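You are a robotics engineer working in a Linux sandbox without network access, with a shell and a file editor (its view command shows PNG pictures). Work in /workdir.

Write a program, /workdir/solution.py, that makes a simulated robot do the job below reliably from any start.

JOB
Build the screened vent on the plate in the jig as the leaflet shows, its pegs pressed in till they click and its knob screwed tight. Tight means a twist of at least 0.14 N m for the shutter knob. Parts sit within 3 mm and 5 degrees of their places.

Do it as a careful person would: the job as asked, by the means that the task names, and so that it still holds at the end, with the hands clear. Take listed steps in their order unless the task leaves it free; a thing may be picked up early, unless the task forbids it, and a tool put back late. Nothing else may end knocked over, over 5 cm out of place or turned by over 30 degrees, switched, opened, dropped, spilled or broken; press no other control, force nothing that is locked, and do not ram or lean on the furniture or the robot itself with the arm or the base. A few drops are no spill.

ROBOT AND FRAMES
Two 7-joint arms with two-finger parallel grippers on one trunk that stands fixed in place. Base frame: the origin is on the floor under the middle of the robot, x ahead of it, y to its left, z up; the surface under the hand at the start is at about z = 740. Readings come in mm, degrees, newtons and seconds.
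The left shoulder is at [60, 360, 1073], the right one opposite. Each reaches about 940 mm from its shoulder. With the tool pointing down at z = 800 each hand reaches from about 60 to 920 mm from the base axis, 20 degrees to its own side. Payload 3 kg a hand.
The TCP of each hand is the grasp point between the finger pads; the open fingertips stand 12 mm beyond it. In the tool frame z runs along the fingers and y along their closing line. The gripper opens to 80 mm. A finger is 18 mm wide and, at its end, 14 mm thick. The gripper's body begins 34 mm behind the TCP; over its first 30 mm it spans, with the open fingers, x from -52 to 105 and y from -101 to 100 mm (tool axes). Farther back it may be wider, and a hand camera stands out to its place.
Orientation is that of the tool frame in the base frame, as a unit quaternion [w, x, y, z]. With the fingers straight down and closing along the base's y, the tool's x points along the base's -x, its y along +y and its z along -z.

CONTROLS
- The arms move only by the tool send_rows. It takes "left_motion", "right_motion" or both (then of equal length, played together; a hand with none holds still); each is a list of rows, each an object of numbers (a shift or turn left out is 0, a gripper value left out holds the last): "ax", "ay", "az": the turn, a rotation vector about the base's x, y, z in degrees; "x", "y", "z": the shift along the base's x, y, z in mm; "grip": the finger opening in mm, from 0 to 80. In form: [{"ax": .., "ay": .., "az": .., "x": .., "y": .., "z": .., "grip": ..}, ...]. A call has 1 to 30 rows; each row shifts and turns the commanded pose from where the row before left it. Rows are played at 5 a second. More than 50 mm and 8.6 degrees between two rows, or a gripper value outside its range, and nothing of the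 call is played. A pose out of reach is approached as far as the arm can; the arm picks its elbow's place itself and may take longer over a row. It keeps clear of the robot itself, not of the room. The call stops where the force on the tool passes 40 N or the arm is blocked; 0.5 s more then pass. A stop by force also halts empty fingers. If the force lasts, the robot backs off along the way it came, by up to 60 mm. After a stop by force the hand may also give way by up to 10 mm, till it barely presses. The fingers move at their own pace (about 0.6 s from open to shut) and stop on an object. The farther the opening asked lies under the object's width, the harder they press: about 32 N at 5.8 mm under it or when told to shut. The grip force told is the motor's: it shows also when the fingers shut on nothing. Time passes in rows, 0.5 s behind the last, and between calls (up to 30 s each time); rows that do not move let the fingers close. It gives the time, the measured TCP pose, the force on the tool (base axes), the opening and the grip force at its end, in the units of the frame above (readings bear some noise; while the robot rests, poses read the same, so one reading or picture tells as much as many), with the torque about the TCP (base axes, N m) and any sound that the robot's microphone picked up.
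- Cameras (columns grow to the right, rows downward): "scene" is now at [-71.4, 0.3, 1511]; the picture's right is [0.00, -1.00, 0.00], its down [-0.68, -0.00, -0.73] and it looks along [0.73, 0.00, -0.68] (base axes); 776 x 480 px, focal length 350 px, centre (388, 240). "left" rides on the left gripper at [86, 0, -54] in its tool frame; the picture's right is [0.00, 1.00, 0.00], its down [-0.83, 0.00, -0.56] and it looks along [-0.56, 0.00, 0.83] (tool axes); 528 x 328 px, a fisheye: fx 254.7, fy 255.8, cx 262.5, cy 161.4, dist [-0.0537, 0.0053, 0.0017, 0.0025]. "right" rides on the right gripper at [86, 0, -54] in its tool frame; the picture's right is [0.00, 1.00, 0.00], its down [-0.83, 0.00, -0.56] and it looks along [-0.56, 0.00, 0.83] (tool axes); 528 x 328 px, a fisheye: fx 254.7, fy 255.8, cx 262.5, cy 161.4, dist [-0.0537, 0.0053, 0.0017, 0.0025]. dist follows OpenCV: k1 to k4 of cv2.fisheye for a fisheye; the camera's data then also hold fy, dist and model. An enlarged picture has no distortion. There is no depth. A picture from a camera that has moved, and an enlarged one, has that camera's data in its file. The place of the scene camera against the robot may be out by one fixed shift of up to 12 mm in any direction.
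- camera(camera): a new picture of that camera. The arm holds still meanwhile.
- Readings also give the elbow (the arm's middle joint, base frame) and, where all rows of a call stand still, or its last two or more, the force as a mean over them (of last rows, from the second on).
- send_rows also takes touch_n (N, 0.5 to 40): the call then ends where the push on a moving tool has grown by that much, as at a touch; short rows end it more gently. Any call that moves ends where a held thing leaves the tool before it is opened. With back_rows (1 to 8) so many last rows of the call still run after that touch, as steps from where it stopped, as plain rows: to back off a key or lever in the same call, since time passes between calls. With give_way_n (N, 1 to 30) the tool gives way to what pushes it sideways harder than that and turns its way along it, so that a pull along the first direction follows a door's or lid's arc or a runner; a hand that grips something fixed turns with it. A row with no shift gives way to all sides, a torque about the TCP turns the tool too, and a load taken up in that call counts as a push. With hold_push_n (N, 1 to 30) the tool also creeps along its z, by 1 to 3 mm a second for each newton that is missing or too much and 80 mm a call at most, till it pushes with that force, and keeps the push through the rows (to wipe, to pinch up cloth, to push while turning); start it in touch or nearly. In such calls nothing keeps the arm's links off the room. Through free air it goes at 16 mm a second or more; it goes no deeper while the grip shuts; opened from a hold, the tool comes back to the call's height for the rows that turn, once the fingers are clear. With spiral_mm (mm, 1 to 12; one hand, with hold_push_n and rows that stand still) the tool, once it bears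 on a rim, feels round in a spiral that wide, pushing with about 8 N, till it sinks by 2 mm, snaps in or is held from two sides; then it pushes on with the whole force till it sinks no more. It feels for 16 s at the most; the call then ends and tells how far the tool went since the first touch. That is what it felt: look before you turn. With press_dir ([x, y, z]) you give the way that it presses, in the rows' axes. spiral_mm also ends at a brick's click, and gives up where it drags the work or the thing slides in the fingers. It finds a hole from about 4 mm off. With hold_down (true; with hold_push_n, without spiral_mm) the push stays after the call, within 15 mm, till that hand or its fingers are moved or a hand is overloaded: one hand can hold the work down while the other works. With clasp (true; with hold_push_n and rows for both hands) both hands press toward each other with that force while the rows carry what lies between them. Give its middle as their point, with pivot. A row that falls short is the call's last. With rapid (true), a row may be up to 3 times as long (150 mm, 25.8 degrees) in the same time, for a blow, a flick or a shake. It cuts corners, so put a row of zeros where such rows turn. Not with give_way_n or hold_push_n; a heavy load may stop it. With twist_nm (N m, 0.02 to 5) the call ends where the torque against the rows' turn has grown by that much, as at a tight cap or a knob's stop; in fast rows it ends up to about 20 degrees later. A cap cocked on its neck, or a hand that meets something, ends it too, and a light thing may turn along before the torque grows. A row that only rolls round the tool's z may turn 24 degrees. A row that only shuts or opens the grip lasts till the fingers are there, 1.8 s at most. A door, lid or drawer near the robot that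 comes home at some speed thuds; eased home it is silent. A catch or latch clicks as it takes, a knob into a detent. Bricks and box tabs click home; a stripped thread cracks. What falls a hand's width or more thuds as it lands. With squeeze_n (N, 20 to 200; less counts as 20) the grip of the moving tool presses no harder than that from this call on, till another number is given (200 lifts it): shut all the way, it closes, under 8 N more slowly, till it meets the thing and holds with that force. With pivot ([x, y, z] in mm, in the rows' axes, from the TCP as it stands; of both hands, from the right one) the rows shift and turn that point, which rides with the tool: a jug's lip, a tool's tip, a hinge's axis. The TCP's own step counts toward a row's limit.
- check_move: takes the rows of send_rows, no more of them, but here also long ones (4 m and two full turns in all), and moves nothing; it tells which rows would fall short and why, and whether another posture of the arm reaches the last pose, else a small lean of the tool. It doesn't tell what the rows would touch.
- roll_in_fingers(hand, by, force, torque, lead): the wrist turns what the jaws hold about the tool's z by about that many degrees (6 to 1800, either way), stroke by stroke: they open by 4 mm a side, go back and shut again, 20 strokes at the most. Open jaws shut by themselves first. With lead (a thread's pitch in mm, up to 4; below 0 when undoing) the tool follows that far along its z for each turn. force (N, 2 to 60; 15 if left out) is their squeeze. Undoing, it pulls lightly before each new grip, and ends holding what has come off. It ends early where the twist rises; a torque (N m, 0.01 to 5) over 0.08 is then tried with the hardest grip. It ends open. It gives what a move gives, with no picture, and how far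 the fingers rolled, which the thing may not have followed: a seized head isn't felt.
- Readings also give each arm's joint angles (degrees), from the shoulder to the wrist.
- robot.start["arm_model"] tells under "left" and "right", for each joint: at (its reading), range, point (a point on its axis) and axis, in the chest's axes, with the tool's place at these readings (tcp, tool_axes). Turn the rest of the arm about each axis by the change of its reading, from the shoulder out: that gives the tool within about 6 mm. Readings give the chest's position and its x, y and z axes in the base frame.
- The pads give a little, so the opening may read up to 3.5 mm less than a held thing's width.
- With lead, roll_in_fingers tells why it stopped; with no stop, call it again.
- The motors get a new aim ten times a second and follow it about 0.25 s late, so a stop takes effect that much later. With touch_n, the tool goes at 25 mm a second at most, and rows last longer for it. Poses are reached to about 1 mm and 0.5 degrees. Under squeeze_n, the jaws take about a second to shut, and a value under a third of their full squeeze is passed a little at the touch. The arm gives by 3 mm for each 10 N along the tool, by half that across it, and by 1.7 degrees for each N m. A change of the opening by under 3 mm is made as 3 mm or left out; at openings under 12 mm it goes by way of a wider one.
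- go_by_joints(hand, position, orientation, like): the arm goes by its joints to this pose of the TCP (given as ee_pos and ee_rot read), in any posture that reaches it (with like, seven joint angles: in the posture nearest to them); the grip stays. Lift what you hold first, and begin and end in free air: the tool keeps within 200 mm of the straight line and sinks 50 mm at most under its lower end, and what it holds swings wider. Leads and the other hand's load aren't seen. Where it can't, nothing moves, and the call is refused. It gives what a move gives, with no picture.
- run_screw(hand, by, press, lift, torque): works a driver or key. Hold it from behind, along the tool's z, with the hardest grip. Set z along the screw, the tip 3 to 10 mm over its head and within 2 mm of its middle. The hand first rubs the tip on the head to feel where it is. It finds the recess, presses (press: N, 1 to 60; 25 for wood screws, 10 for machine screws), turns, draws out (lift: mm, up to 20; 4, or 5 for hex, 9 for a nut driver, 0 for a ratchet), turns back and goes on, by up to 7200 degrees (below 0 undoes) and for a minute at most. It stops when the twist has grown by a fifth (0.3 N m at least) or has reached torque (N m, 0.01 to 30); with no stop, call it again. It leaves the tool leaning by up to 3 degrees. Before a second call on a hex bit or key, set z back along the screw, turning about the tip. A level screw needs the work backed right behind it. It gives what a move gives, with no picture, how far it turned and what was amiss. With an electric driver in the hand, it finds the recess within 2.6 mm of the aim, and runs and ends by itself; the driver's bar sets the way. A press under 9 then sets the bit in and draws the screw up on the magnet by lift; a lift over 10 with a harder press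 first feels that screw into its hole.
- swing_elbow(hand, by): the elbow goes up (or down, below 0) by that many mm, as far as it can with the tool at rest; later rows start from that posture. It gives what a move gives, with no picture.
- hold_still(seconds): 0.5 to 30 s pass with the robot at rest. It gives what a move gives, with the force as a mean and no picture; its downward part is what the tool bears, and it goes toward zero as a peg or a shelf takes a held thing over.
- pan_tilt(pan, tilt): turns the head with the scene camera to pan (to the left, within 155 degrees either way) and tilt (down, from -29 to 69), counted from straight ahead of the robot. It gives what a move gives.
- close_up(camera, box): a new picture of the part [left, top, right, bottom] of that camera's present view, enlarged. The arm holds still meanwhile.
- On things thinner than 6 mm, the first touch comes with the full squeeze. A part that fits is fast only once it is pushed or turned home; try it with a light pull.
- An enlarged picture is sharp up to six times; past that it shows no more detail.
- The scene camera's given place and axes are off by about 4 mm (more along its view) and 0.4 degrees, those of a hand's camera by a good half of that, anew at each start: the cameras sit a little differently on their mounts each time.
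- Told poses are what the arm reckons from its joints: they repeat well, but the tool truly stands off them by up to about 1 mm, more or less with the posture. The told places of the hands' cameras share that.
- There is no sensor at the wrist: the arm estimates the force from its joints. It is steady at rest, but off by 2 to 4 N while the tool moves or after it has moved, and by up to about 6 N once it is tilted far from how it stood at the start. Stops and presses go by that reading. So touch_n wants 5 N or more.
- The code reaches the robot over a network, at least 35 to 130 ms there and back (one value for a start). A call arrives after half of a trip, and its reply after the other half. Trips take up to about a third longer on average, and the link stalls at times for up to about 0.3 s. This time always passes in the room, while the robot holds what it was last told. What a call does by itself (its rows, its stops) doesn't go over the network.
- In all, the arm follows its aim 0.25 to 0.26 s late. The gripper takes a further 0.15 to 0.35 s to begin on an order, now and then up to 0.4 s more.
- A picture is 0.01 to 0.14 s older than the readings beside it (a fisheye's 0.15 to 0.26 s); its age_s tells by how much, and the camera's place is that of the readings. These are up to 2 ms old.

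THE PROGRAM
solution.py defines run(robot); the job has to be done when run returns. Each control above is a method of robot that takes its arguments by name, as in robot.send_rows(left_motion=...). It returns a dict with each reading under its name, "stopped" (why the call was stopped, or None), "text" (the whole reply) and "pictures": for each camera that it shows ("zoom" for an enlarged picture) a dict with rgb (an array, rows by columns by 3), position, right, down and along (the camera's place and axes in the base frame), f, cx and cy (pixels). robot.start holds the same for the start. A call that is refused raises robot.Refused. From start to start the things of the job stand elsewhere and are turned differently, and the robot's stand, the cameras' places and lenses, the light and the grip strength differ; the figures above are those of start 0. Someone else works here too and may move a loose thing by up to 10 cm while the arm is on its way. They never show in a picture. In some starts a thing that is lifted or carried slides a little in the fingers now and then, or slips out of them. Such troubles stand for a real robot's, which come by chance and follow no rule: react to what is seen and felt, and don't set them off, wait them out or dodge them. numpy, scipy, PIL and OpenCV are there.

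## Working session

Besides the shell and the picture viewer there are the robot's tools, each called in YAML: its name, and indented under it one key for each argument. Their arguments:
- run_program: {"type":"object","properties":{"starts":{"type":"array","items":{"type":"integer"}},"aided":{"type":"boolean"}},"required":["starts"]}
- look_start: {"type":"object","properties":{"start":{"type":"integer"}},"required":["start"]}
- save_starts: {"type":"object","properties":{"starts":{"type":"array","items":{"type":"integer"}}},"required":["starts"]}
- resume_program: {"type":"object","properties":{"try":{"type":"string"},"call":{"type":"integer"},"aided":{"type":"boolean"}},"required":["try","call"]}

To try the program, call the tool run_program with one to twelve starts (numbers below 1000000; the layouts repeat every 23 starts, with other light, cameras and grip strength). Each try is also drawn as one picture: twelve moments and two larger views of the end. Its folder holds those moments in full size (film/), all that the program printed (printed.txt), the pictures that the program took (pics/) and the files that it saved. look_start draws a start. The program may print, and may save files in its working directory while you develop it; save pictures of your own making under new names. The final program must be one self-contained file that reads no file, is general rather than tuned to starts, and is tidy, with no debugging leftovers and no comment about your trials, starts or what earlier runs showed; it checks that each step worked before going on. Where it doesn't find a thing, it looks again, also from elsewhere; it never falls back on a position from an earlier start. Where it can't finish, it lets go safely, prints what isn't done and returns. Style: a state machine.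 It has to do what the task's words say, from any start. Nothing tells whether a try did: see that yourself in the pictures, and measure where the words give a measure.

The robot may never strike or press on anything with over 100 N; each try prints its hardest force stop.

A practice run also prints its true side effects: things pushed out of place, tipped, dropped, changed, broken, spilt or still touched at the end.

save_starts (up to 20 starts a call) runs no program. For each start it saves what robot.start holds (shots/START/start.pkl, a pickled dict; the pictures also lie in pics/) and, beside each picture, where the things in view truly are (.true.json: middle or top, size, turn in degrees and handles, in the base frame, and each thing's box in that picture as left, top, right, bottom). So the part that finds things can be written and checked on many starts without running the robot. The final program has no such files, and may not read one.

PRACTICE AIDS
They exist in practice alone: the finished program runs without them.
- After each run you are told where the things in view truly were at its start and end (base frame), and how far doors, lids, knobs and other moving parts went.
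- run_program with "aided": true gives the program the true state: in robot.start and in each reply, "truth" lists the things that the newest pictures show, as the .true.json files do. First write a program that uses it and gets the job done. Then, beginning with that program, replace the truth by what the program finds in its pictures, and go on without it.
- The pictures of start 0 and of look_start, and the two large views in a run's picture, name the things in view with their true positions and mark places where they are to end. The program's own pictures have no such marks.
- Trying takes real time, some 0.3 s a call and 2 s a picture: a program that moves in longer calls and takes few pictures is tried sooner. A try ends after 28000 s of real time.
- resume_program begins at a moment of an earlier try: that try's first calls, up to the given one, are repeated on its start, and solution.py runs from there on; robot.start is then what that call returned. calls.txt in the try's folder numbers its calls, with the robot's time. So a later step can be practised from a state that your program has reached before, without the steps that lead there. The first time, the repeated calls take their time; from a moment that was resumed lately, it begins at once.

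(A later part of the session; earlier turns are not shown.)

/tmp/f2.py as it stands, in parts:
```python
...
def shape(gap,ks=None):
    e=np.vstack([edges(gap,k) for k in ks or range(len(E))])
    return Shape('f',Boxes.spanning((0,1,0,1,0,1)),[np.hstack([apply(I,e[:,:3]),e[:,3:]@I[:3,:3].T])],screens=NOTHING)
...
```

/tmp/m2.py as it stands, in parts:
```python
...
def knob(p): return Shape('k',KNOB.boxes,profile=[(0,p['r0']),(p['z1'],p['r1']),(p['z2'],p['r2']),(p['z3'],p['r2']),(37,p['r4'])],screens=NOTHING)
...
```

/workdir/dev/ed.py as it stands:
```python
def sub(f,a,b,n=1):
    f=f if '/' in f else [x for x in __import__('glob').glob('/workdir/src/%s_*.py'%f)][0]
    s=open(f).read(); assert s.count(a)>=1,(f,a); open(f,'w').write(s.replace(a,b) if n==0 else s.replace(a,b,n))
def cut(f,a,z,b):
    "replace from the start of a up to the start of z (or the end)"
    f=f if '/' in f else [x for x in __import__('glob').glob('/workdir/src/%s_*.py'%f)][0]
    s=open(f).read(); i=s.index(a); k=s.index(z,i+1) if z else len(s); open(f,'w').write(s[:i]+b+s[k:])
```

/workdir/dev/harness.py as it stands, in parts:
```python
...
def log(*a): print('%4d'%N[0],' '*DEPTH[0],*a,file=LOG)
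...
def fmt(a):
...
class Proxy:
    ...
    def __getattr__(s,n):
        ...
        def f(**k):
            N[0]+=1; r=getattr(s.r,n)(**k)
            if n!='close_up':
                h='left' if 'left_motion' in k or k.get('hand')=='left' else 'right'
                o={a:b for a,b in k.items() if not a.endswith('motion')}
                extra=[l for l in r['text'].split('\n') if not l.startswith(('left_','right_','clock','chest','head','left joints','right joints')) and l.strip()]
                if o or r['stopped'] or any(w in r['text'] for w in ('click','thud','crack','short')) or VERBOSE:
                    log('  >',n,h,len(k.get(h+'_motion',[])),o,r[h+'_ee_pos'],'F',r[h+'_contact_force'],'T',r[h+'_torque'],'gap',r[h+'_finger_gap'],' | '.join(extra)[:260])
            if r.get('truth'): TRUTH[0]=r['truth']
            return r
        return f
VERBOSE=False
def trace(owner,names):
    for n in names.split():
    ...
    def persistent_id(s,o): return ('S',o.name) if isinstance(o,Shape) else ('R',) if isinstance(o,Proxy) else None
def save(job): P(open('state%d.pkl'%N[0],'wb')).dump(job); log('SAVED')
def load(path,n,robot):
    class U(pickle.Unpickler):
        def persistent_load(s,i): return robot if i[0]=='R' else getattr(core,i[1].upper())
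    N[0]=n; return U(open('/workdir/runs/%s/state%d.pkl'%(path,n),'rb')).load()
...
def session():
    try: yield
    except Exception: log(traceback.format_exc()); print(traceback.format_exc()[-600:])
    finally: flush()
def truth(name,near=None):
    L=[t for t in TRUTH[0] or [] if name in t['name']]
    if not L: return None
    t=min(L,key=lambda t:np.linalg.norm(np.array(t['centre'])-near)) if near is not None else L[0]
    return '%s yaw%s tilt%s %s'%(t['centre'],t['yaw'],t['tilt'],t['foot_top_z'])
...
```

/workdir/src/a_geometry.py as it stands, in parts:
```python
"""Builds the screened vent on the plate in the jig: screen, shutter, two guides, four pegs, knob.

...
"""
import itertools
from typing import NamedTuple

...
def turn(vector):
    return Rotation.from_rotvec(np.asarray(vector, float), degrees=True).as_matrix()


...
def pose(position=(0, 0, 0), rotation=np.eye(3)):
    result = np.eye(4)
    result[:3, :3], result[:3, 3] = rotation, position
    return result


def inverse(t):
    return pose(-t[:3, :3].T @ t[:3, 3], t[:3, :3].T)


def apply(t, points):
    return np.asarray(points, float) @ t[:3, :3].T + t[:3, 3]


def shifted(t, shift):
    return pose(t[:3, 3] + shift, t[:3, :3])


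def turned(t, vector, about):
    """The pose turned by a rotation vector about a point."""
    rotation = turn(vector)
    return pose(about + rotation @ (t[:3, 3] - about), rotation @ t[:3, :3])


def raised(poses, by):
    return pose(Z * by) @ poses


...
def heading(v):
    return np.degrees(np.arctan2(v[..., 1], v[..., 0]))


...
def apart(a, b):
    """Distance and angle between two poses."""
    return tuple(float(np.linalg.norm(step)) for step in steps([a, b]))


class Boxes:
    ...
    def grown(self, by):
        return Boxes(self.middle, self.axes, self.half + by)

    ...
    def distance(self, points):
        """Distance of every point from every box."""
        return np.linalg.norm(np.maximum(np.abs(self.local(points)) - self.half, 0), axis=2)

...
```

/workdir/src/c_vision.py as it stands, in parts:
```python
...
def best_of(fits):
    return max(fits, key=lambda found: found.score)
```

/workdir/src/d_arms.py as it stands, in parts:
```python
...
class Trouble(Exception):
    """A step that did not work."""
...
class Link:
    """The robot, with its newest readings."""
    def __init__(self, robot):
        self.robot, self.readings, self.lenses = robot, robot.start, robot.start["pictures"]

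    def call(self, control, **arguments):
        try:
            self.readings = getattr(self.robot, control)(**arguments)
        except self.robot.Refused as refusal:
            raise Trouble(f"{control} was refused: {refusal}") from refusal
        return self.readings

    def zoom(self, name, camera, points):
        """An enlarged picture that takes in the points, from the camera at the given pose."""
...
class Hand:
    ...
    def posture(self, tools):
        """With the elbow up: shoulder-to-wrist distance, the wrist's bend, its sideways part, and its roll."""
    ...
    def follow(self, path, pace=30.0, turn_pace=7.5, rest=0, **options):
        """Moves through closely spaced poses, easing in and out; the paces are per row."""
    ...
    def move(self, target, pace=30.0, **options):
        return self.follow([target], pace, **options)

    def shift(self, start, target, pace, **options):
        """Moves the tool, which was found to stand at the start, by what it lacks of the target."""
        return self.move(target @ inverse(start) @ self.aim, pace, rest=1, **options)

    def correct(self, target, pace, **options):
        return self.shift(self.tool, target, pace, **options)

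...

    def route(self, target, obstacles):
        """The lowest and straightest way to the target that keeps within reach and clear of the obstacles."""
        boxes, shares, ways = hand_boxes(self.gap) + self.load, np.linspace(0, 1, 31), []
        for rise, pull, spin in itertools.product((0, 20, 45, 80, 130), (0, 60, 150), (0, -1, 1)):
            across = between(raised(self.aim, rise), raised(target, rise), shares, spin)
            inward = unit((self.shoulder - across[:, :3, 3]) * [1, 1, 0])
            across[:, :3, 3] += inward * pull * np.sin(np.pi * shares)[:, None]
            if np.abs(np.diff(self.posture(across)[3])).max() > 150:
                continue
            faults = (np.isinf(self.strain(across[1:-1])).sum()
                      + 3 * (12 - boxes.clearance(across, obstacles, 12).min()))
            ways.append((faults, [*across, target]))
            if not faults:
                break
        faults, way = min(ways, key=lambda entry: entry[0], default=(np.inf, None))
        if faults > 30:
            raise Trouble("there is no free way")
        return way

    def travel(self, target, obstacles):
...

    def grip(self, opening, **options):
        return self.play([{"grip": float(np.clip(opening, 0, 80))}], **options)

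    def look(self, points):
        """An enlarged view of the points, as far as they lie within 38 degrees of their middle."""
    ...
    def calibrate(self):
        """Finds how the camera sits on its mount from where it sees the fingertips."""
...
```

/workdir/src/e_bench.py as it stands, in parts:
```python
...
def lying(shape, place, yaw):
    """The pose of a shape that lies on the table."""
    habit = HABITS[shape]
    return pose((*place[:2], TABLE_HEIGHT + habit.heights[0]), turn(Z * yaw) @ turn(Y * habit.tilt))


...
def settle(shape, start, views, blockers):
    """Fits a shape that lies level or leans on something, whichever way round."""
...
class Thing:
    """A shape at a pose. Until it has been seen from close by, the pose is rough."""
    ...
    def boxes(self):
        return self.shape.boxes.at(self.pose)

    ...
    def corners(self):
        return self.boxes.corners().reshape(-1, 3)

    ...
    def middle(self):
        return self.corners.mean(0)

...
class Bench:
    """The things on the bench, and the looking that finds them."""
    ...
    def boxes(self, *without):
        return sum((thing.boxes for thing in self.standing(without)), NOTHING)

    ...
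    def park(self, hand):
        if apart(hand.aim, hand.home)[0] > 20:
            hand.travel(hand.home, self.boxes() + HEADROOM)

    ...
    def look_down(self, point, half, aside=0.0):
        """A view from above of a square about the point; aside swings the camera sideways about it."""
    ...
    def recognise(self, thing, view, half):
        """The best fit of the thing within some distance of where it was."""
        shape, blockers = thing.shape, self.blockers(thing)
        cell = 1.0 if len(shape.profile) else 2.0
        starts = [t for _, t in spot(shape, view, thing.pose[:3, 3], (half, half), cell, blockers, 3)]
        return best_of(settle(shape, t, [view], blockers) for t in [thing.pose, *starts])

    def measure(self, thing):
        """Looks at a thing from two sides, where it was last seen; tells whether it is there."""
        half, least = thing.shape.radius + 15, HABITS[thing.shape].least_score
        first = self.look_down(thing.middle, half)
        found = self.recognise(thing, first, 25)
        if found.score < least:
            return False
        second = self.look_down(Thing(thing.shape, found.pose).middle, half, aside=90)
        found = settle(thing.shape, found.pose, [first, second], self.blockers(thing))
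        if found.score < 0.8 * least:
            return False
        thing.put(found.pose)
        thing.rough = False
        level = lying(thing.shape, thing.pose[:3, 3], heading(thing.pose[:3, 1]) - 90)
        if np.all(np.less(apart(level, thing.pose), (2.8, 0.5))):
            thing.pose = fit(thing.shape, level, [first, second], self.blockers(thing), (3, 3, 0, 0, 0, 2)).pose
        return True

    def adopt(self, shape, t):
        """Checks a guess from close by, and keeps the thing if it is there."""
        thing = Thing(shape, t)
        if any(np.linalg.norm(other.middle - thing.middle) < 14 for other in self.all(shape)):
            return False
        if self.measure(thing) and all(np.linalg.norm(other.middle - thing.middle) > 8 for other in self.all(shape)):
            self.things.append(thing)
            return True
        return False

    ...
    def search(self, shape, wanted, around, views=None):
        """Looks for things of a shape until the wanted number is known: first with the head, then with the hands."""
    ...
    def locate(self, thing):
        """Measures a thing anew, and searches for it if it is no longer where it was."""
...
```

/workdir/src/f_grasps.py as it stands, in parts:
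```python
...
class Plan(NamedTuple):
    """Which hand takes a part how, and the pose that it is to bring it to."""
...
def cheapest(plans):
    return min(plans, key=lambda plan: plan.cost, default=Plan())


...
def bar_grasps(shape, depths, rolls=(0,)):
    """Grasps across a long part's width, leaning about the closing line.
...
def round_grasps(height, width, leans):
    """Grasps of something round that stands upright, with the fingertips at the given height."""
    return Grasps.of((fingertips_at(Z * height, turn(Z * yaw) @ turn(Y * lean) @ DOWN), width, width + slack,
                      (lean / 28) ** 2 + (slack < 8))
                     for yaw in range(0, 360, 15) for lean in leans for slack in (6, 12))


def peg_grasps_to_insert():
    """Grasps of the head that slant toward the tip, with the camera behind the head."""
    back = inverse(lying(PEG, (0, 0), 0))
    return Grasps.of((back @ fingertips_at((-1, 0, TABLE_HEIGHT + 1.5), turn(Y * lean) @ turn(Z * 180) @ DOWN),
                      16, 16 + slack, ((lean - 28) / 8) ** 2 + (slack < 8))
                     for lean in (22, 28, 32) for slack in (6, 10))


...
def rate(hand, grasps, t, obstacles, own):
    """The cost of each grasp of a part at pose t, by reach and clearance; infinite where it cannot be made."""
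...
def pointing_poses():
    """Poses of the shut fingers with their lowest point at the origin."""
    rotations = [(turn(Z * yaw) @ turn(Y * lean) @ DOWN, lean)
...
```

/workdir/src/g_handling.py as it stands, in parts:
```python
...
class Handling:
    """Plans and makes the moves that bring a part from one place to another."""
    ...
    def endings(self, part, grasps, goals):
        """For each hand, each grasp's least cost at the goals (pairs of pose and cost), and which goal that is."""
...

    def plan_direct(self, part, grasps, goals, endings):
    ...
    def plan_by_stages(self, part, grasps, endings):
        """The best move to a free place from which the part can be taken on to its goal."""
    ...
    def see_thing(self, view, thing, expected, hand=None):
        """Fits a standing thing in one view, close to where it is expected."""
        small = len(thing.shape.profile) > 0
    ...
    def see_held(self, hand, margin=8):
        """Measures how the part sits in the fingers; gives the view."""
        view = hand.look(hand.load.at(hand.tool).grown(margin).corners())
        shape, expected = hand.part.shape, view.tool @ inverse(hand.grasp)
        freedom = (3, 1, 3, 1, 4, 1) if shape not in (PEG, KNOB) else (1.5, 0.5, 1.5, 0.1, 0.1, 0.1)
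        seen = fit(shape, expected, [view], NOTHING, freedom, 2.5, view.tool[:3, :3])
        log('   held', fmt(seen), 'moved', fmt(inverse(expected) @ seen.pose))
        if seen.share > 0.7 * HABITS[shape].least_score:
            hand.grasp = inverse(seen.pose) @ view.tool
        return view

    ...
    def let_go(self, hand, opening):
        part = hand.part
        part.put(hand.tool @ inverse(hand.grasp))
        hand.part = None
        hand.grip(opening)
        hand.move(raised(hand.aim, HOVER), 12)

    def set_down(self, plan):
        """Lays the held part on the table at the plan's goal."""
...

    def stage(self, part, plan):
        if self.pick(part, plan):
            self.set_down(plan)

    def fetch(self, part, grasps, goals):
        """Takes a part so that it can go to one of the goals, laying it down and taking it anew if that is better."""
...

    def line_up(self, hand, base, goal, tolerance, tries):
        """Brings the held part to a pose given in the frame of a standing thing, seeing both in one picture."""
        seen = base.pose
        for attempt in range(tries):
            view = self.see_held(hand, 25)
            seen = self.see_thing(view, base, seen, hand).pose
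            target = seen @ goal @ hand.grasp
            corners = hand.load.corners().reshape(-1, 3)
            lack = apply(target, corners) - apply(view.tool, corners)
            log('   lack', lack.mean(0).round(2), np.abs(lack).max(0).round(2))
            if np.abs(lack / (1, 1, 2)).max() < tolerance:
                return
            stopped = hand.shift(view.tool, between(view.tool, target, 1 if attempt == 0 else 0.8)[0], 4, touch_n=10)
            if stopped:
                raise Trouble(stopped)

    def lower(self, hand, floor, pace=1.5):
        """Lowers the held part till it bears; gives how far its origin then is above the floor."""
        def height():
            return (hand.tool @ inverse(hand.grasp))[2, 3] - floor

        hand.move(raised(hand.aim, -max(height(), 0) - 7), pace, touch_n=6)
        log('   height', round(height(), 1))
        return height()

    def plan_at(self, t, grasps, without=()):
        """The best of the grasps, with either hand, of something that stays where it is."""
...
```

```bash
cd /workdir && grep -c crack runs/022_start0/log.txt; grep -o "heard.*" runs/02*/log.txt | sort | uniq -c | head
PYTHONPATH=dev python3 - <<'E'
from ed import *
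sub('a','import itertools\n','import collections\nimport enum\nimport itertools\n')
cut('e','    def measure(','    def adopt(','''    def measure(self, thing):
        """Looks at a thing from two sides, where it was last seen; tells whether it is there."""
        half, least = thing.shape.radius + 15, HABITS[thing.shape].least_score
        first = self.look_down(thing.middle, half)
        found = self.recognise(thing, first, 25)
        if found.score < least:
            return False
        views = [first, self.look_down(Thing(thing.shape, found.pose).middle, half, aside=90)]
        found = settle(thing.shape, found.pose, views, self.blockers(thing))
        if found.score < 0.8 * least:
            return False
        thing.put(found.pose)
        thing.rough = False
        level = lying(thing.shape, thing.pose[:3, 3], heading(thing.pose[:3, 1]) - 90)
        if np.all(np.less(apart(level, thing.pose), (2.8, 0.5))):
            thing.put(fit(thing.shape, level, views, self.blockers(thing), (3, 3, 0, 0, 0, 2)).pose)
        return True

''')
sub('d','''    def grip(self''','''    def stop_short(self):
        """Takes the commanded pose back to where the tool is."""
        self.aim = self.tool

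    def grip(self''') if 0 else None
sub('g','''    def stage(self, part, plan):''','''    def recover(self, hand):
        """Gets a hand clear after a step that did not work; what it still holds goes back to where it lay."""
        part = hand.part
        if part and hand.gap < 3:
            hand.part = None
            part.put(pose((*hand.load_at_loss[:2], part.pose[2, 3]), part.pose[:3, :3]))
        if not hand.part and 0.5 < hand.gap < 70:
            hand.grip(hand.gap + 6)
        if hand.tool[2, 3] < TABLE_HEIGHT + 130:
            hand.move(raised(hand.aim, HOVER), 10)
        if hand.part:
            self.set_down(Plan(hand=hand, opening=hand.gap + 6, goal=part.pose))

    def stage(self, part, plan):''')
sub('g','''            hand.part = None
            part.put(pose((*hand.load_at_loss[:2], part.pose[2, 3]), part.pose[:3, :3]))
''','''            last = hand.tool @ inverse(hand.grasp)
            hand.part, part.pose = None, raised(last, part.pose[2, 3] - last[2, 3])
''')
sub('g','''    def line_up(''','''    def clear_away(self, part, grasps, goals):
        """Moves a part to a free place from which it can go on to one of the goals."""
        self.bench.locate(part)
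        plan = self.plan_by_stages(part, grasps, self.endings(part, grasps, goals))
        if np.isinf(plan.cost):
            raise Trouble(f"the {part.shape.name} cannot be taken where it lies")
        self.stage(part, plan)

    def line_up(''')
sub('g','''        hand.move(raised(hand.aim, -max(height(), 0) - 7), pace, touch_n=6)
''','''        hand.move(raised(hand.aim, -max(height(), 0) - 7), pace, touch_n=6)
        hand.check_hold()
''')
sub('d','''    def route(''','''    def check_hold(self):
        if self.gap < 3:
            raise Trouble(f"the {self.part.shape.name} has left the fingers")

    def route(''')
sub('g','''        view = hand.look(hand.load.at''','''        hand.check_hold()
        view = hand.look(hand.load.at''')
E
cat > src/h_job.py <<'E'

# ---------------------------------------------------------------- the job

POCKET_DEEP, GUIDE_X, SHUTTER_BACK = 5.5, 39.5, 1.2
PEG_STARTED, PRESS_FORCE = 14.0, 33.0
STUD_TOP, KNOB_STARTED, THREAD_PITCH, STROKE, TWIST = SHUTTER_THICK + STUD_HIGH, 5.5, 1.0, 100.0, 0.3


class State(enum.Enum):
    SURVEY = "finding the jig"
    SCREEN = "the screen"
    SHUTTER = "the shutter"
    CLEAR = "clearing the room round the jig"
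    FAR_GUIDE = "the far guide"
    NEAR_GUIDE = "the near guide"
    PEGS = "the pegs"
    KNOB = "the knob"
    TIGHTEN = "tightening the knob"
    CHECK = "the last check"
    DONE = "done"


class Seat:
    """Where a part belongs in the jig's frame, turned by any of the yaws, and the part that was put there."""

    def __init__(self, shape, place, yaws):
        self.shape, self.place, self.yaws, self.part = shape, np.array(place, float), yaws, None

    def goals(self, plate, shift=(0, 0, 0), tips=(0,)):
        """Poses in which the part may be let go, with their costs; it may be tipped outward where reach asks for it."""
        lift = self.shape.boxes.half[0, 1] * np.sin(np.radians(tips))
        return [(plate @ pose(self.place + shift + Z * up, turn(Y * -tip) @ turn(Z * yaw)), 0.55 * tip)
                for yaw in self.yaws for tip, up in zip(tips, lift)]

    def offsets(self, t):
        """How far the corners of a long part, or the origin of a round one, lie from the seat at pose t."""
        marks = self.shape.boxes.corners()[0] * (len(self.shape.profile) == 0)
        return min((apply(t, marks) - apply(seat, marks) for seat, _ in self.goals(np.eye(4))), key=np.linalg.norm)


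class Job:
    """The steps of the job. Each does a piece of work, or sees that it is done, and gives the next state."""

    def __init__(self, robot):
        self.bench = Bench(Link(robot))
        self.handling = Handling(self.bench)
        self.screen = Seat(SCREEN, (0, 0, -POCKET_DEEP), (90, -90))
        self.shutter = Seat(SHUTTER, (0, 0, 0), (90, -90))
        self.far_guide, self.near_guide = Seat(GUIDE, (GUIDE_X, 0, 0), (-90,)), Seat(GUIDE, (-GUIDE_X, 0, 0), (90,))
        self.pegs = [Seat(PEG, (a * HOLE_X, b * HOLE_Y, GUIDE_THICK + PEG_HEAD / 2), range(0, 360, 10))
                     for a in (1, -1) for b in SIDES]
        self.knob = Seat(KNOB, (0, 0, SHUTTER_THICK), (0,))

    @property
    def jig(self):
        return self.bench.all(JIG)[0]

    def loose(self, shape):
        """The parts of a shape that are not built in; searches for one if none is known."""
        known = self.bench.all(shape)
        if all(part.built_in for part in known) and not self.bench.search(shape, len(known) + 1, self.jig.middle):
            raise Trouble(f"a {shape.name} was not found")
        return [part for part in self.bench.all(shape) if not part.built_in]

    def holds(self, seat, limits, shift=(0, 0, 0)):
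        """Looks whether the part that was put on a seat sits there, within the limits along the plate's axes."""
        part = seat.part
        if part is None:
            return False
        views = [self.bench.look_down(apply(self.jig.pose, seat.place), max(seat.shape.radius + 30, 60), aside)
                 for aside in (0, 90)]
        plate = fit(JIG, self.jig.pose, views, self.bench.blockers(self.jig), (3, 3, 2, 0, 0, 0.3))
        plate = plate.pose if plate.score > 0.25 else self.jig.pose
        blockers = self.bench.blockers(part)
        if len(seat.shape.profile):
            found = best_of(fit(seat.shape, pose(apply(plate, seat.place + Z * up)), views, blockers, (3, 3, 4, 0, 0, 0))
                            for up in (0, 5))
        else:
            found = settle(seat.shape, part.pose, views, blockers)
        offsets = seat.offsets(inverse(plate) @ found.pose) - shift
        log('holds', fmt(found), offsets.min(0).round(1), offsets.max(0).round(1), truth(seat.shape.name, found.pose[:3, 3]))
        part.built_in = found.score > 0.7 * HABITS[seat.shape].least_score and np.all(np.abs(offsets) < limits)
        if part.built_in:
            part.pose = self.jig.pose @ inverse(plate) @ found.pose
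        else:
            seat.part = None
        return part.built_in

    def bring(self, seat, grasps, goals):
        """Fetches the handiest part for a seat; gives the plan."""
        def handiness(part):
            plan = self.handling.plan_direct(part, grasps, goals, self.handling.endings(part, grasps, goals))
            return plan.cost, part.middle[0]

        parts = self.loose(seat.shape)
        return self.handling.fetch(min(parts, key=handiness) if len(parts) > 1 else parts[0], grasps, goals)

    def hover(self, plan, height, tolerance):
        """Holds the part at a height over its goal."""
        self.bench.travel(plan.hand, raised(plan.goal @ plan.hand.grasp, 25))
        self.handling.line_up(plan.hand, self.jig, raised(inverse(self.jig.pose) @ plan.goal, height), tolerance)

    def leave(self, seat, plan):
        seat.part = plan.hand.part
        self.handling.let_go(plan.hand, plan.opening)

    def survey(self):
        for hand in self.bench.hands:
            self.bench.park(hand)
            hand.calibrate()
        self.bench.survey()
        return State.SCREEN

    def fit_screen(self):
        if self.holds(self.screen, (2, 2, 2.6)):
            return State.SHUTTER
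        plan = self.bring(self.screen, bar_grasps(SCREEN, (3.2,)), self.screen.goals(self.jig.pose, Z * 4.3))
        self.hover(plan, 6, 0.8)
        self.handling.lower(plan.hand, plan.goal[2, 3])
        plan.hand.rub(2.2 * X, 2.2 * Y, 3)
        self.leave(self.screen, plan)
        return State.SCREEN

    def fit_shutter(self):
        """The shutter goes down a little toward the robot, which leaves more room for the far guide."""
        if self.holds(self.shutter, (1.4, 2.5, 3), -SHUTTER_BACK * X):
            return State.CLEAR
        plan = self.bring(self.shutter, bar_grasps(SHUTTER, (8, 6)), self.shutter.goals(self.jig.pose, -SHUTTER_BACK * X))
        self.hover(plan, 4, 0.7)
        self.handling.lower(plan.hand, plan.goal[2, 3])
        self.leave(self.shutter, plan)
        return State.SHUTTER

    def peg_task(self, seat):
        return peg_grasps_to_insert(), seat.goals(self.jig.pose, Z * (PEG_LONG - PEG_HEAD - PEG_STARTED))

    def knob_task(self):
        return round_grasps(20, 31, range(-30, 31, 10)), [
            (self.jig.pose @ pose(Z * (STUD_TOP - KNOB_STARTED), turn(Z * yaw)), 0) for yaw in range(0, 360, 45)]

    def clear(self):
        """Small parts beside the jig are moved away while the hand can still get at them."""
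        for part in self.bench.all(PEG) + self.bench.all(KNOB):
            if self.jig.boxes.distance(part.middle).min() < 70:
                seat = min(self.pegs, key=lambda seat: np.linalg.norm(apply(self.jig.pose, seat.place) - part.middle))
                self.handling.clear_away(part, *(self.peg_task(seat) if part.shape is PEG else self.knob_task()))
                return State.CLEAR
        return State.FAR_GUIDE

    def slide_shutter(self, height, width, press):
        """Takes the shutter by its stud or knob and slides it to the middle, then on toward the far guide."""
        part, away = self.shutter.part, self.jig.pose[:3, 0]
        grasps = round_grasps(SHUTTER_THICK + height, width, range(-30, 31, 10))
        plan = self.handling.plan_at(part.pose, grasps, [part, self.knob.part])
        hand = plan.hand
        self.bench.travel(hand, raised(part.pose @ plan.grasp, 30))
        view = hand.look(part.boxes.grown(25).corners())
        seen = self.handling.see_thing(view, part, part.pose).pose
        lack = self.handling.see_thing(view, self.jig, self.jig.pose).pose[:3, 3] - seen[:3, 3]
        hand.grip(plan.opening)
        hand.shift(view.tool, seen @ plan.grasp, 4, touch_n=9)
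        hand.grip(0)
        hand.move(shifted(hand.aim, lack * [1, 1, 0]), 1.5, touch_n=9)
        if press:
            hand.move(shifted(hand.aim, press * away), 1.0, touch_n=8)
        hand.grip(plan.opening)
        hand.move(raised(hand.aim, HOVER), 12)
        part.pose = shifted(part.pose, lack * [1, 1, 0])

    def guide_task(self, seat):
        inward = -np.sign(seat.place[0])
        return bar_grasps(GUIDE, (5.5,)), seat.goals(self.jig.pose, 0.9 * inward * X, (0, 4, 8) if inward < 0 else (0,))

    def take_off_stray_guide(self, seat):
        for part in self.loose(GUIDE):
            if self.jig.boxes.distance(part.middle).min() < 20 and part.middle[2] > self.jig.pose[2, 3]:
                self.handling.clear_away(part, *self.guide_task(seat))

    def put_guide(self, seat):
        plan = self.bring(seat, *self.guide_task(seat))
        hand, (across, along) = plan.hand, self.jig.pose[:3, :2].T
        self.hover(plan, 14, 0.7)
        for sway in (2.5, 3.5, 0):
            if self.handling.lower(hand, plan.goal[2, 3]) < 3:
                hand.move(shifted(hand.aim, 3.5 * np.sign(seat.place[0]) * across), 1.0, touch_n=6)
                self.leave(seat, plan)
                return
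            hand.rub(sway * along, 0.2 * sway * across, 3)
        raise Trouble("the guide does not go down between the posts")

    def fit_far_guide(self):
        if self.holds(self.far_guide, (1.8, 2, 2.5)):
            return State.NEAR_GUIDE
        self.take_off_stray_guide(self.far_guide)
        if not self.holds(self.shutter, (1.7, 3, 3), -SHUTTER_BACK * X):
            return State.SHUTTER
        self.put_guide(self.far_guide)
        return State.FAR_GUIDE

    def fit_near_guide(self):
        if self.holds(self.near_guide, (1.8, 2, 2.5)):
            return State.PEGS
        self.take_off_stray_guide(self.near_guide)
        self.slide_shutter(3, 6, 6)
        self.put_guide(self.near_guide)
        return State.NEAR_GUIDE

    def start_peg(self, seat):
        """Stands a peg in its hole; gives the middle of the hole's mouth."""
        plan = self.bring(seat, *self.peg_task(seat))
        hand, guide = plan.hand, (self.far_guide if seat.place[0] > 0 else self.near_guide).part
        self.bench.travel(hand, shifted(plan.goal @ hand.grasp, 25 * Z - 22 * plan.goal[:3, 0]))
        view = self.handling.see_held(hand, 25)
        seen = self.handling.see_thing(view, guide, guide.pose, hand).pose
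        mouth = min((apply(seen, (a * HOLE_Y, GUIDE_HOLE, GUIDE_THICK)) for a in SIDES),
                    key=lambda point: np.linalg.norm(point - plan.goal[:3, 3]))
        target = pose(mouth + Z * (PEG_TIP + 4), plan.goal[:3, :3]) @ hand.grasp
        hand.shift(view.tool, target, 8, touch_n=8)
        hand.correct(target, 2, touch_n=8)
        for sway in (2, 3.5, 0):
            if self.handling.lower(hand, mouth[2] + PEG_TIP - PEG_STARTED, 2, 3) < PEG_STARTED - 7:
                self.leave(seat, plan)
                return mouth
            hand.rub(sway * X, sway * Y, 2)
        raise Trouble("the peg does not find its hole")

    def press_peg(self, seat, mouth):
        """Presses a peg home with the shut fingers; tells whether it clicked."""
        plan = self.handling.plan_at(pose(mouth + Z * (PEG_HEAD + 0.5)), pointing_poses(), [seat.part])
        hand, tool = plan.hand, plan.goal @ plan.grasp
        self.bench.travel(hand, raised(tool, 40))
        hand.grip(0)
        hand.correct(raised(tool, 26), 5)
        self.bench.link.heard.clear()
        hand.move(raised(hand.aim, -42), 2, touch_n=PRESS_FORCE)
        log('pressed', (hand.tool[:3, 3] - tool[:3, 3]).round(1), self.bench.link.heard)
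        hand.move(raised(hand.aim, HOVER), 12)
        return bool(self.bench.link.heard & {"snap", "click"})

    def fit_pegs(self):
        seat = next((seat for seat in self.pegs if not (seat.part and seat.part.built_in)), None)
        if seat is None:
            return State.KNOB
        if seat.part is None:
            self.start_peg(seat)
        part = seat.part
        clicked = self.press_peg(seat, apply(self.jig.pose, seat.place - Z * PEG_HEAD / 2))
        if not self.holds(seat, (3, 3, 3.5 if clicked else 2)):
            raise Trouble("a peg is not home")
        return State.PEGS

    def fit_knob(self):
        if self.holds(self.knob, (3, 12, 8)):
            return State.TIGHTEN
        plan = self.bring(self.knob, *self.knob_task())
        hand, shutter = plan.hand, self.shutter.part
        goal = pose(Z * (STUD_TOP + 3), shutter.pose[:3, :3].T @ plan.goal[:3, :3])
        self.bench.travel(hand, raised(shutter.pose @ goal @ hand.grasp, 20))
        self.handling.line_up(hand, shutter, goal, 0.6)
        for sway in (1.5, 2.5, 0):
            if self.handling.lower(hand, plan.goal[2, 3], 1.0) < 2.5:
                self.leave(self.knob, plan)
                return State.KNOB
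            hand.rub(sway * X, sway * Y, 2.5)
        raise Trouble("the knob does not go onto the stud")

    def plan_strokes(self, knob):
        """The hand, and its grasp in the knob's frame, that can turn the knob through a whole stroke."""
        grasps, plans = round_grasps(20, 31, range(-24, 25, 6)), []
        for hand in self.bench.hands:
            costs = grasps.costs + sum(self.handling.rate(hand, grasps, self.knob.part, knob @ pose(rotation=turn(-Z * by)))
                                       for by in np.linspace(0, STROKE, 6))
            rolls = np.array([hand.posture(knob @ pose(rotation=turn(-Z * by)) @ grasps.tools)[3] for by in (0, STROKE)])
            costs[np.abs(rolls[1] - rolls[0]) > STROKE + 60] = np.inf
            i = costs.argmin()
            plans.append(Plan(costs[i], hand, grasps.tools[i], 31, grasps.openings[i], knob))
        if np.isinf(cheapest(plans).cost):
            raise Trouble("no hand can turn the knob")
        return cheapest(plans)

    def tighten(self):
        part = self.knob.part
        plan = self.plan_strokes(pose(part.pose[:3, 3]))
        hand, axis = plan.hand, plan.goal[:3, 3]
        self.bench.travel(hand, raised(plan.goal @ plan.grasp, HOVER))
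        view = hand.look(part.boxes.grown(60).corners())
        axis = self.handling.see_thing(view, part, part.pose).pose[:3, 3]
        hand.grip(plan.opening)
        hand.shift(view.tool, pose(axis) @ plan.grasp, 5, touch_n=9)
        seated, firm = self.jig.pose[2, 3] + SHUTTER_THICK, 0
        for stroke in range(45):
            start = pose((*axis[:2], max(axis[2] - stroke * THREAD_PITCH * STROKE / 360, seated))) @ plan.grasp
            hand.correct(start, 30, turn_pace=8.2)
            if apart(hand.tool, start)[0] > 1.2:
                hand.correct(start, 2)
            hand.grip(0)
            if abs(hand.gap - 30) > 3:
                raise Trouble("the fingers missed the knob")
            before, push = hand.tool, 1.5 if stroke < 4 else 0.3
            stopped = hand.follow([shifted(turned(hand.aim, -Z * STROKE * share, axis), -Z * push * share)
                                   for share in np.linspace(0.05, 1, 20)], turn_pace=7.5 if not firm else 2, twist_nm=TWIST)
            log('stroke', stroke, round(apart(before, hand.tool)[1]), truth('knob'), truth('shutter'))
            firm = firm + 1 if stopped and (not firm or apart(before, hand.tool)[1] < 20) else 0
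            hand.grip(plan.opening)
            if firm == 2:
                hand.move(raised(hand.aim, HOVER), 12)
                return State.CHECK
        raise Trouble("the knob does not get tight")

    def check(self):
        for seat in (self.shutter, self.far_guide, self.near_guide, *self.pegs, self.knob):
            log('CHECK', self.holds(seat, (3, 3, 3)))
        return State.DONE

    def recover(self):
        for hand in self.bench.hands:
            self.handling.recover(hand)

    def step(self, state):
        return {State.SURVEY: self.survey, State.SCREEN: self.fit_screen, State.SHUTTER: self.fit_shutter,
                State.CLEAR: self.clear, State.FAR_GUIDE: self.fit_far_guide, State.NEAR_GUIDE: self.fit_near_guide,
                State.PEGS: self.fit_pegs, State.KNOB: self.fit_knob, State.TIGHTEN: self.tighten,
                State.CHECK: self.check}[state]()

    def work(self, state=State.SURVEY):
        visits = collections.Counter()
        while state is not State.DONE and visits[state] < 10:
            visits[state] += 1
            try:
                state = self.step(state)
            except Trouble as trouble:
                print(f"{state.value}: {trouble}")
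                log('TROUBLE', trouble)
                self.recover()
        for hand in self.bench.hands:
            self.bench.park(hand)
        print(state.value)
E
PYTHONPATH=dev python3 - <<'E'
from ed import *
sub('g','def line_up(self, hand, base, goal, tolerance, tries):','def line_up(self, hand, base, goal, tolerance):')
sub('g','for attempt in range(tries):','for attempt in range(4):')
sub('g','def lower(self, hand, floor, pace=1.5):','def lower(self, hand, floor, pace=1.5, beyond=7.0):')
sub('g','-max(height(), 0) - 7)','-max(height(), 0) - beyond)')
sub('d','''robot.start, robot.start["pictures"]
''','''robot.start, robot.start["pictures"]
        self.heard = set()
''')
sub('d','''        return self.readings

    def zoom''','''        self.heard |= {sound for sound in ("click", "snap", "crack") if sound in str(self.readings.get("heard"))}
        return self.readings

    def zoom''')
sub('dev/harness.py',"for w in ('click',","for w in ('heard','click',")
sub('dev/harness.py',"            if r.get('truth')","            if 'heard' in r['text'] and not SEEN: SEEN.append(1); log('KEYS',{k:v for k,v in r.items() if not k.startswith(('left','right','chest','text','truth','pictures'))})\n            if r.get('truth')")
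sub('dev/harness.py',"VERBOSE=False\n","VERBOSE=False; SEEN=[]\n")
open('/workdir/dev/harness.py','a').write('''
_step=Job.step
def step(s,state):
    s.now=state; log('STATE',state.name); save(s); return _step(s,state)
Job.step=step
def go(robot,run=None,n=None):
  with session():
    if run: j=load(run,n,Proxy(robot)); j.bench.link.readings=robot.start; j.work(j.now)
    else: Job(Proxy(robot)).work()
''')
sub('dev/harness.py',"; log('SAVED')","")
E
cat > solution.py <<'E'
import sys; sys.path.insert(0,'/workdir/dev')
from harness import *
def run(robot): go(robot)
E
cd /tmp/w && python3 -c "
import sys; sys.path.insert(0,'/workdir/dev')
from harness import *"
```

```text
0
      1 runs/021_start0/log.txt:heard: snap
```

run_program:
  starts: [0]
  aided: true

```text
start 0: the program ran to its end; ended at 307 s after 179 calls; force stops 0; side effects: none; picture: runs/023_start0/film.png
truly, at the start (base frame, mm): insect screen middle [810.0, 188.0, 756.0], turned 0.0 degrees; slotted shutter middle [726.0, 310.0, 759.0], turned 122.0 degrees; rebated guide middle [778.0, -210.0, 749.0], turned -4.0 degrees; rebated guide middle [844.0, -379.0, 749.0], turned 128.0 degrees; headed peg middle [572.0, -110.0, 747.0], turned -136.0 degrees; headed peg middle [591.0, -180.0, 747.0], turned -86.0 degrees; headed peg middle [593.0, 170.0, 747.0], turned -179.0 degrees; headed peg middle [700.0, -29.0, 747.0], turned -73.0 degrees; shutter knob middle [657.0, -303.0, 758.0], turned -9.0 degrees; vent plate middle [810.0, -30.0, 760.0], turned -90.0 degrees
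truly, at the end (base frame, mm): insect screen middle [810.0, -29.0, 768.0], turned -90.0 degrees; slotted shutter middle [726.0, 310.0, 759.0], turned 122.0 degrees; rebated guide middle [778.0, -210.0, 749.0], turned -4.0 degrees; rebated guide middle [844.0, -379.0, 749.0], turned 128.0 degrees; headed peg middle [572.0, -110.0, 747.0], turned -136.0 degrees; headed peg middle [591.0, -180.0, 747.0], turned -86.0 degrees; headed peg middle [593.0, 170.0, 747.0], turned -179.0 degrees; headed peg middle [700.0, -29.0, 747.0], turned -73.0 degrees; shutter knob middle [657.0, -303.0, 758.0], turned -9.0 degrees
the screen: the screen cannot be taken where it lies
the screen: the screen cannot be taken where it lies
the screen: the screen cannot be taken where it lies
the screen: the screen cannot be taken where it lies
the screen: the screen cannot be taken where it lies
the screen: the screen cannot be taken where it lies
the screen: the screen cannot be taken where it lies
the screen: the screen cannot be taken where it lies
the screen: the screen cannot be taken where it lies
the screen
```

```bash
cd /workdir && W=170 dev/lg 023 | grep -E "STATE|TROUB|holds|height|pressed|KEYS|SHORT|THEN|stroke|CHECK|Error|File|pick"
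```

```text
 0 STATE SURVEY
 54 SHORT <380.8 -539.3 977.0 y0.3 z[0.0, -0.0, -1.0]> <380.0 -540.0 980.0 y0.0 z[0.0, 0.0, -1.0]> [-10.6 -25.1 -19.8 158.3 -11.5 45.8 -20.9]
 55 THEN <380.8 -539.3 976.9 y0.3 z[0.0, -0.0, -1.0]>
 61 SHORT <565.4 -181.4 864.0 y-180.8 z[0.1, 0.03, -0.99]> <565.7 -183.1 866.8 y-181.1 z[0.1, 0.03, -0.99]> [ 20.4 15.9 -0.9 134.7 0. 23.2 -159.5]
 62 THEN <565.4 -181.6 864.1 y-180.8 z[0.1, 0.03, -0.99]>
 66 SHORT <381.0 -538.9 976.6 y0.3 z[-0.0, 0.0, -1.0]> <380.0 -540.0 980.0 y0.0 z[0.0, 0.0, -1.0]> [-10.6 -24.9 -19.7 158.2 -11.3 46. -21. ]
 67 THEN <381.0 -538.8 976.5 y0.3 z[-0.0, 0.0, -1.0]>
 73 SHORT <651.7 -47.2 843.4 y-171.1 z[0.34, 0.18, -0.92]> <649.4 -48.0 847.5 y-171.1 z[0.34, 0.18, -0.92]> [ 8.4 35.6 16.8 113.7 -37.4 11.6 -131.9]
 74 THEN <651.6 -47.1 843.7 y-171.1 z[0.34, 0.18, -0.92]>
 76 SHORT <690.5 -126.8 846.7 y-171.1 z[0.34, 0.18, -0.92]> <689.3 -127.8 850.3 y-171.1 z[0.34, 0.18, -0.92]> [ -3.3 36.5 21.1 113.5 -33.2 11.7 -144.5]
 77 THEN <690.7 -126.9 846.7 y-171.1 z[0.34, 0.18, -0.92]>
 78 STATE SCREEN
 79 SHORT <381.7 -541.2 976.3 y0.3 z[0.0, 0.0, -1.0]> <380.0 -540.0 980.0 y0.0 z[0.0, 0.0, -1.0]> [-15.6 -24. -14.7 158.1 -8.1 45.5 -23.7]
 80 THEN <381.8 -541.2 976.2 y0.3 z[0.0, 0.0, -1.0]>
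 84 pick screen<809.0 187.6 753.7 y-0.2> Plan 5.2 left g<-44.0 0.0 14.5 y-180.0 z[0.5, 0.0, -0.87]> op55 goal<809.8 -31.6 766.8 y-90.0>
 101 height 2.3
 104 STATE SCREEN
 106 SHORT <739.1 -62.9 894.9 y-173.7 z[0.46, 0.2, -0.87]> <738.0 -63.0 897.9 y-173.8 z[0.46, 0.2, -0.87]> [ 1.9 39.9 21.2 101.2 -42.1 14. -130.4]
 107 THEN <739.0 -63.1 894.9 y-173.7 z[0.46, 0.2, -0.87]>
 109 SHORT <775.5 -146.0 894.1 y-173.7 z[0.46, 0.2, -0.87]> <774.1 -145.5 897.9 y-173.8 z[0.46, 0.2, -0.87]> [ -9.6 42.3 26.4 99.9 -39.2 14.4 -141.9]
 110 THEN <775.4 -145.7 894.2 y-173.7 z[0.46, 0.2, -0.87]>
 111 holds Fit 0.79/0.80 <808.8 -29.2 764.2 y-89.9 z[0.0, -0.03, 1.0]> [-0.7 1.1 0.3] [-0.6 1.4 5.1] [810.0, -29.0, 768.0] yaw-90.0 tilt2 [762.0, 773.0]
 112 SHORT <741.8 -55.0 872.0 y-173.2 z[0.46, 0.2, -0.87]> <740.3 -55.3 876.2 y-173.7 z[0.46, 0.2, -0.87]> [ 3.6 43.2 19.7 98.9 -43.8 12.9 -129.1]
 113 THEN <741.8 -55.2 872.2 y-173.2 z[0.46, 0.2, -0.87]>
 115 SHORT <778.0 -138.0 867.6 y-173.3 z[0.46, 0.2, -0.87]> <776.5 -137.4 871.8 y-173.7 z[0.46, 0.2, -0.87]> [ -7.7 45.9 24.8 97.6 -41.5 13. -140.3]
 116 THEN <778.0 -137.8 867.7 y-173.2 z[0.46, 0.2, -0.87]>
 117 TROUBLE the screen cannot be taken where it lies
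 119 STATE SCREEN
 120 SHORT <740.9 -54.9 867.4 y-173.2 z[0.46, 0.2, -0.87]> <740.0 -55.1 871.6 y-173.7 z[0.46, 0.2, -0.87]> [ 4.5 43.4 18.7 99. -43.3 12.2 -129.1]
 121 THEN <740.9 -55.2 867.5 y-173.2 z[0.46, 0.2, -0.87]>
 123 SHORT <777.6 -137.5 867.5 y-173.2 z[0.46, 0.2, -0.87]> <776.5 -137.1 871.5 y-173.6 z[0.46, 0.2, -0.87]> [ -7.3 45.7 24.4 97.8 -40.9 12.8 -140.6]
 124 THEN <777.5 -137.2 867.6 y-173.2 z[0.46, 0.2, -0.87]>
 125 TROUBLE the screen cannot be taken where it lies
 127 STATE SCREEN
 128 SHORT <741.1 -54.8 867.4 y-173.2 z[0.46, 0.2, -0.87]> <740.0 -54.9 871.3 y-173.6 z[0.46, 0.2, -0.87]> [ 3.6 43.7 19.6 98.7 -44.8 12.6 -128.3]
 129 THEN <741.2 -55.1 867.4 y-173.2 z[0.46, 0.2, -0.87]>
 131 SHORT <777.7 -137.6 867.5 y-173.3 z[0.46, 0.2, -0.87]> <776.5 -137.3 871.7 y-173.7 z[0.46, 0.2, -0.87]> [ -8. 46. 25.1 97.6 -42.2 13.2 -139.8]
 132 THEN <777.6 -137.6 867.5 y-173.2 z[0.46, 0.2, -0.87]>
 133 TROUBLE the screen cannot be taken where it lies
 135 STATE SCREEN
 136 SHORT <741.3 -55.4 867.4 y-173.2 z[0.46, 0.2, -0.87]> <739.9 -54.9 871.8 y-173.6 z[0.46, 0.2, -0.87]> [ 2.9 43.9 20.5 98.5 -46. 13. -127.5]
 137 THEN <741.3 -55.5 867.4 y-173.2 z[0.46, 0.2, -0.87]>
 139 SHORT <777.3 -138.1 867.3 y-173.2 z[0.46, 0.2, -0.87]> <776.4 -137.3 871.5 y-173.7 z[0.46, 0.2, -0.87]> [ -7.7 45.8 24.8 97.8 -41.7 12.9 -140.1]
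 140 THEN <777.3 -137.9 867.3 y-173.2 z[0.46, 0.2, -0.87]>
 141 TROUBLE the screen cannot be taken where it lies
 142 STATE SCREEN
 143 SHORT <740.3 -55.5 867.3 y-173.2 z[0.46, 0.2, -0.87]> <739.8 -55.0 871.4 y-173.7 z[0.46, 0.2, -0.87]> [ 3.2 43.7 20. 98.8 -45.6 12.7 -127.7]
 144 THEN <740.3 -55.3 867.3 y-173.2 z[0.46, 0.2, -0.87]>
 146 SHORT <777.8 -137.5 867.6 y-173.2 z[0.46, 0.2, -0.87]> <776.5 -137.5 871.5 y-173.7 z[0.46, 0.2, -0.87]> [ -8.3 46.1 25.5 97.5 -42.9 13.3 -139.4]
 147 THEN <777.7 -137.3 867.6 y-173.2 z[0.46, 0.2, -0.87]>
 148 TROUBLE the screen cannot be taken where it lies
 149 STATE SCREEN
 150 SHORT <740.8 -54.5 867.6 y-173.2 z[0.46, 0.2, -0.87]> <740.0 -55.1 871.6 y-173.7 z[0.46, 0.2, -0.87]> [ 2.5 44. 20.9 98.6 -46.7 13.2 -127. ]
 151 THEN <740.9 -54.8 867.5 y-173.2 z[0.46, 0.2, -0.87]>
 153 SHORT <777.5 -137.6 867.0 y-173.2 z[0.46, 0.2, -0.87]> <776.4 -137.3 871.7 y-173.7 z[0.46, 0.2, -0.87]> [ -8.8 46.4 26.1 97.4 -43.9 13.5 -138.7]
 154 THEN <777.5 -137.5 867.0 y-173.2 z[0.46, 0.2, -0.87]>
 155 TROUBLE the screen cannot be taken where it lies
 156 STATE SCREEN
 157 SHORT <741.0 -55.4 866.8 y-173.2 z[0.46, 0.2, -0.87]> <739.8 -55.2 871.5 y-173.7 z[0.46, 0.2, -0.87]> [ 3. 43.9 20.3 98.6 -45.9 12.8 -127.5]
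 158 THEN <741.0 -55.5 866.8 y-173.2 z[0.46, 0.2, -0.87]>
 160 SHORT <777.9 -137.6 867.3 y-173.2 z[0.46, 0.2, -0.87]> <776.5 -137.4 871.8 y-173.7 z[0.46, 0.2, -0.87]> [ -8.4 46.2 25.7 97.4 -43.2 13.4 -139.2]
 161 THEN <777.9 -137.4 867.3 y-173.2 z[0.46, 0.2, -0.87]>
 162 TROUBLE the screen cannot be taken where it lies
 163 STATE SCREEN
 164 SHORT <740.9 -54.9 867.5 y-173.2 z[0.46, 0.2, -0.87]> <739.9 -55.1 871.6 y-173.7 z[0.46, 0.2, -0.87]> [ 2.3 44.1 21.1 98.5 -47. 13.3 -126.9]
 165 THEN <740.9 -55.1 867.5 y-173.2 z[0.46, 0.2, -0.87]>
 167 SHORT <777.3 -137.6 867.4 y-173.2 z[0.46, 0.2, -0.87]> <776.3 -137.3 871.5 y-173.6 z[0.46, 0.2, -0.87]> [ -9. 46.3 26.3 97.5 -44.3 13.6 -138.4]
 168 THEN <777.9 -137.2 867.4 y-173.2 z[0.46, 0.2, -0.87]>
 169 TROUBLE the screen cannot be taken where it lies
 170 STATE SCREEN
 171 SHORT <740.9 -55.3 866.5 y-173.2 z[0.46, 0.2, -0.87]> <740.0 -55.0 871.2 y-173.7 z[0.46, 0.2, -0.87]> [ 1.7 44.3 21.7 98.3 -48.1 13.5 -126.2]
 172 THEN <741.0 -55.4 866.6 y-173.2 z[0.46, 0.2, -0.87]>
 174 SHORT <777.3 -137.6 866.8 y-173.2 z[0.46, 0.2, -0.87]> <776.4 -137.4 871.6 y-173.7 z[0.46, 0.2, -0.87]> [ -9.5 46.6 26.8 97.3 -45.2 13.8 -137.9]
 175 THEN <777.3 -137.3 866.9 y-173.2 z[0.46, 0.2, -0.87]>
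 176 TROUBLE the screen cannot be taken where it lies
 178 SHORT <380.1 -540.3 974.6 y0.6 z[-0.0, 0.01, -1.0]> <380.0 -540.0 980.0 y0.0 z[0.0, 0.0, -1.0]> [-25.4 -23.4 -4.3 158.5 -2.1 45. -28.5]
 179 THEN <380.3 -540.1 974.6 y0.7 z[-0.0, 0.0, -1.0]>
```

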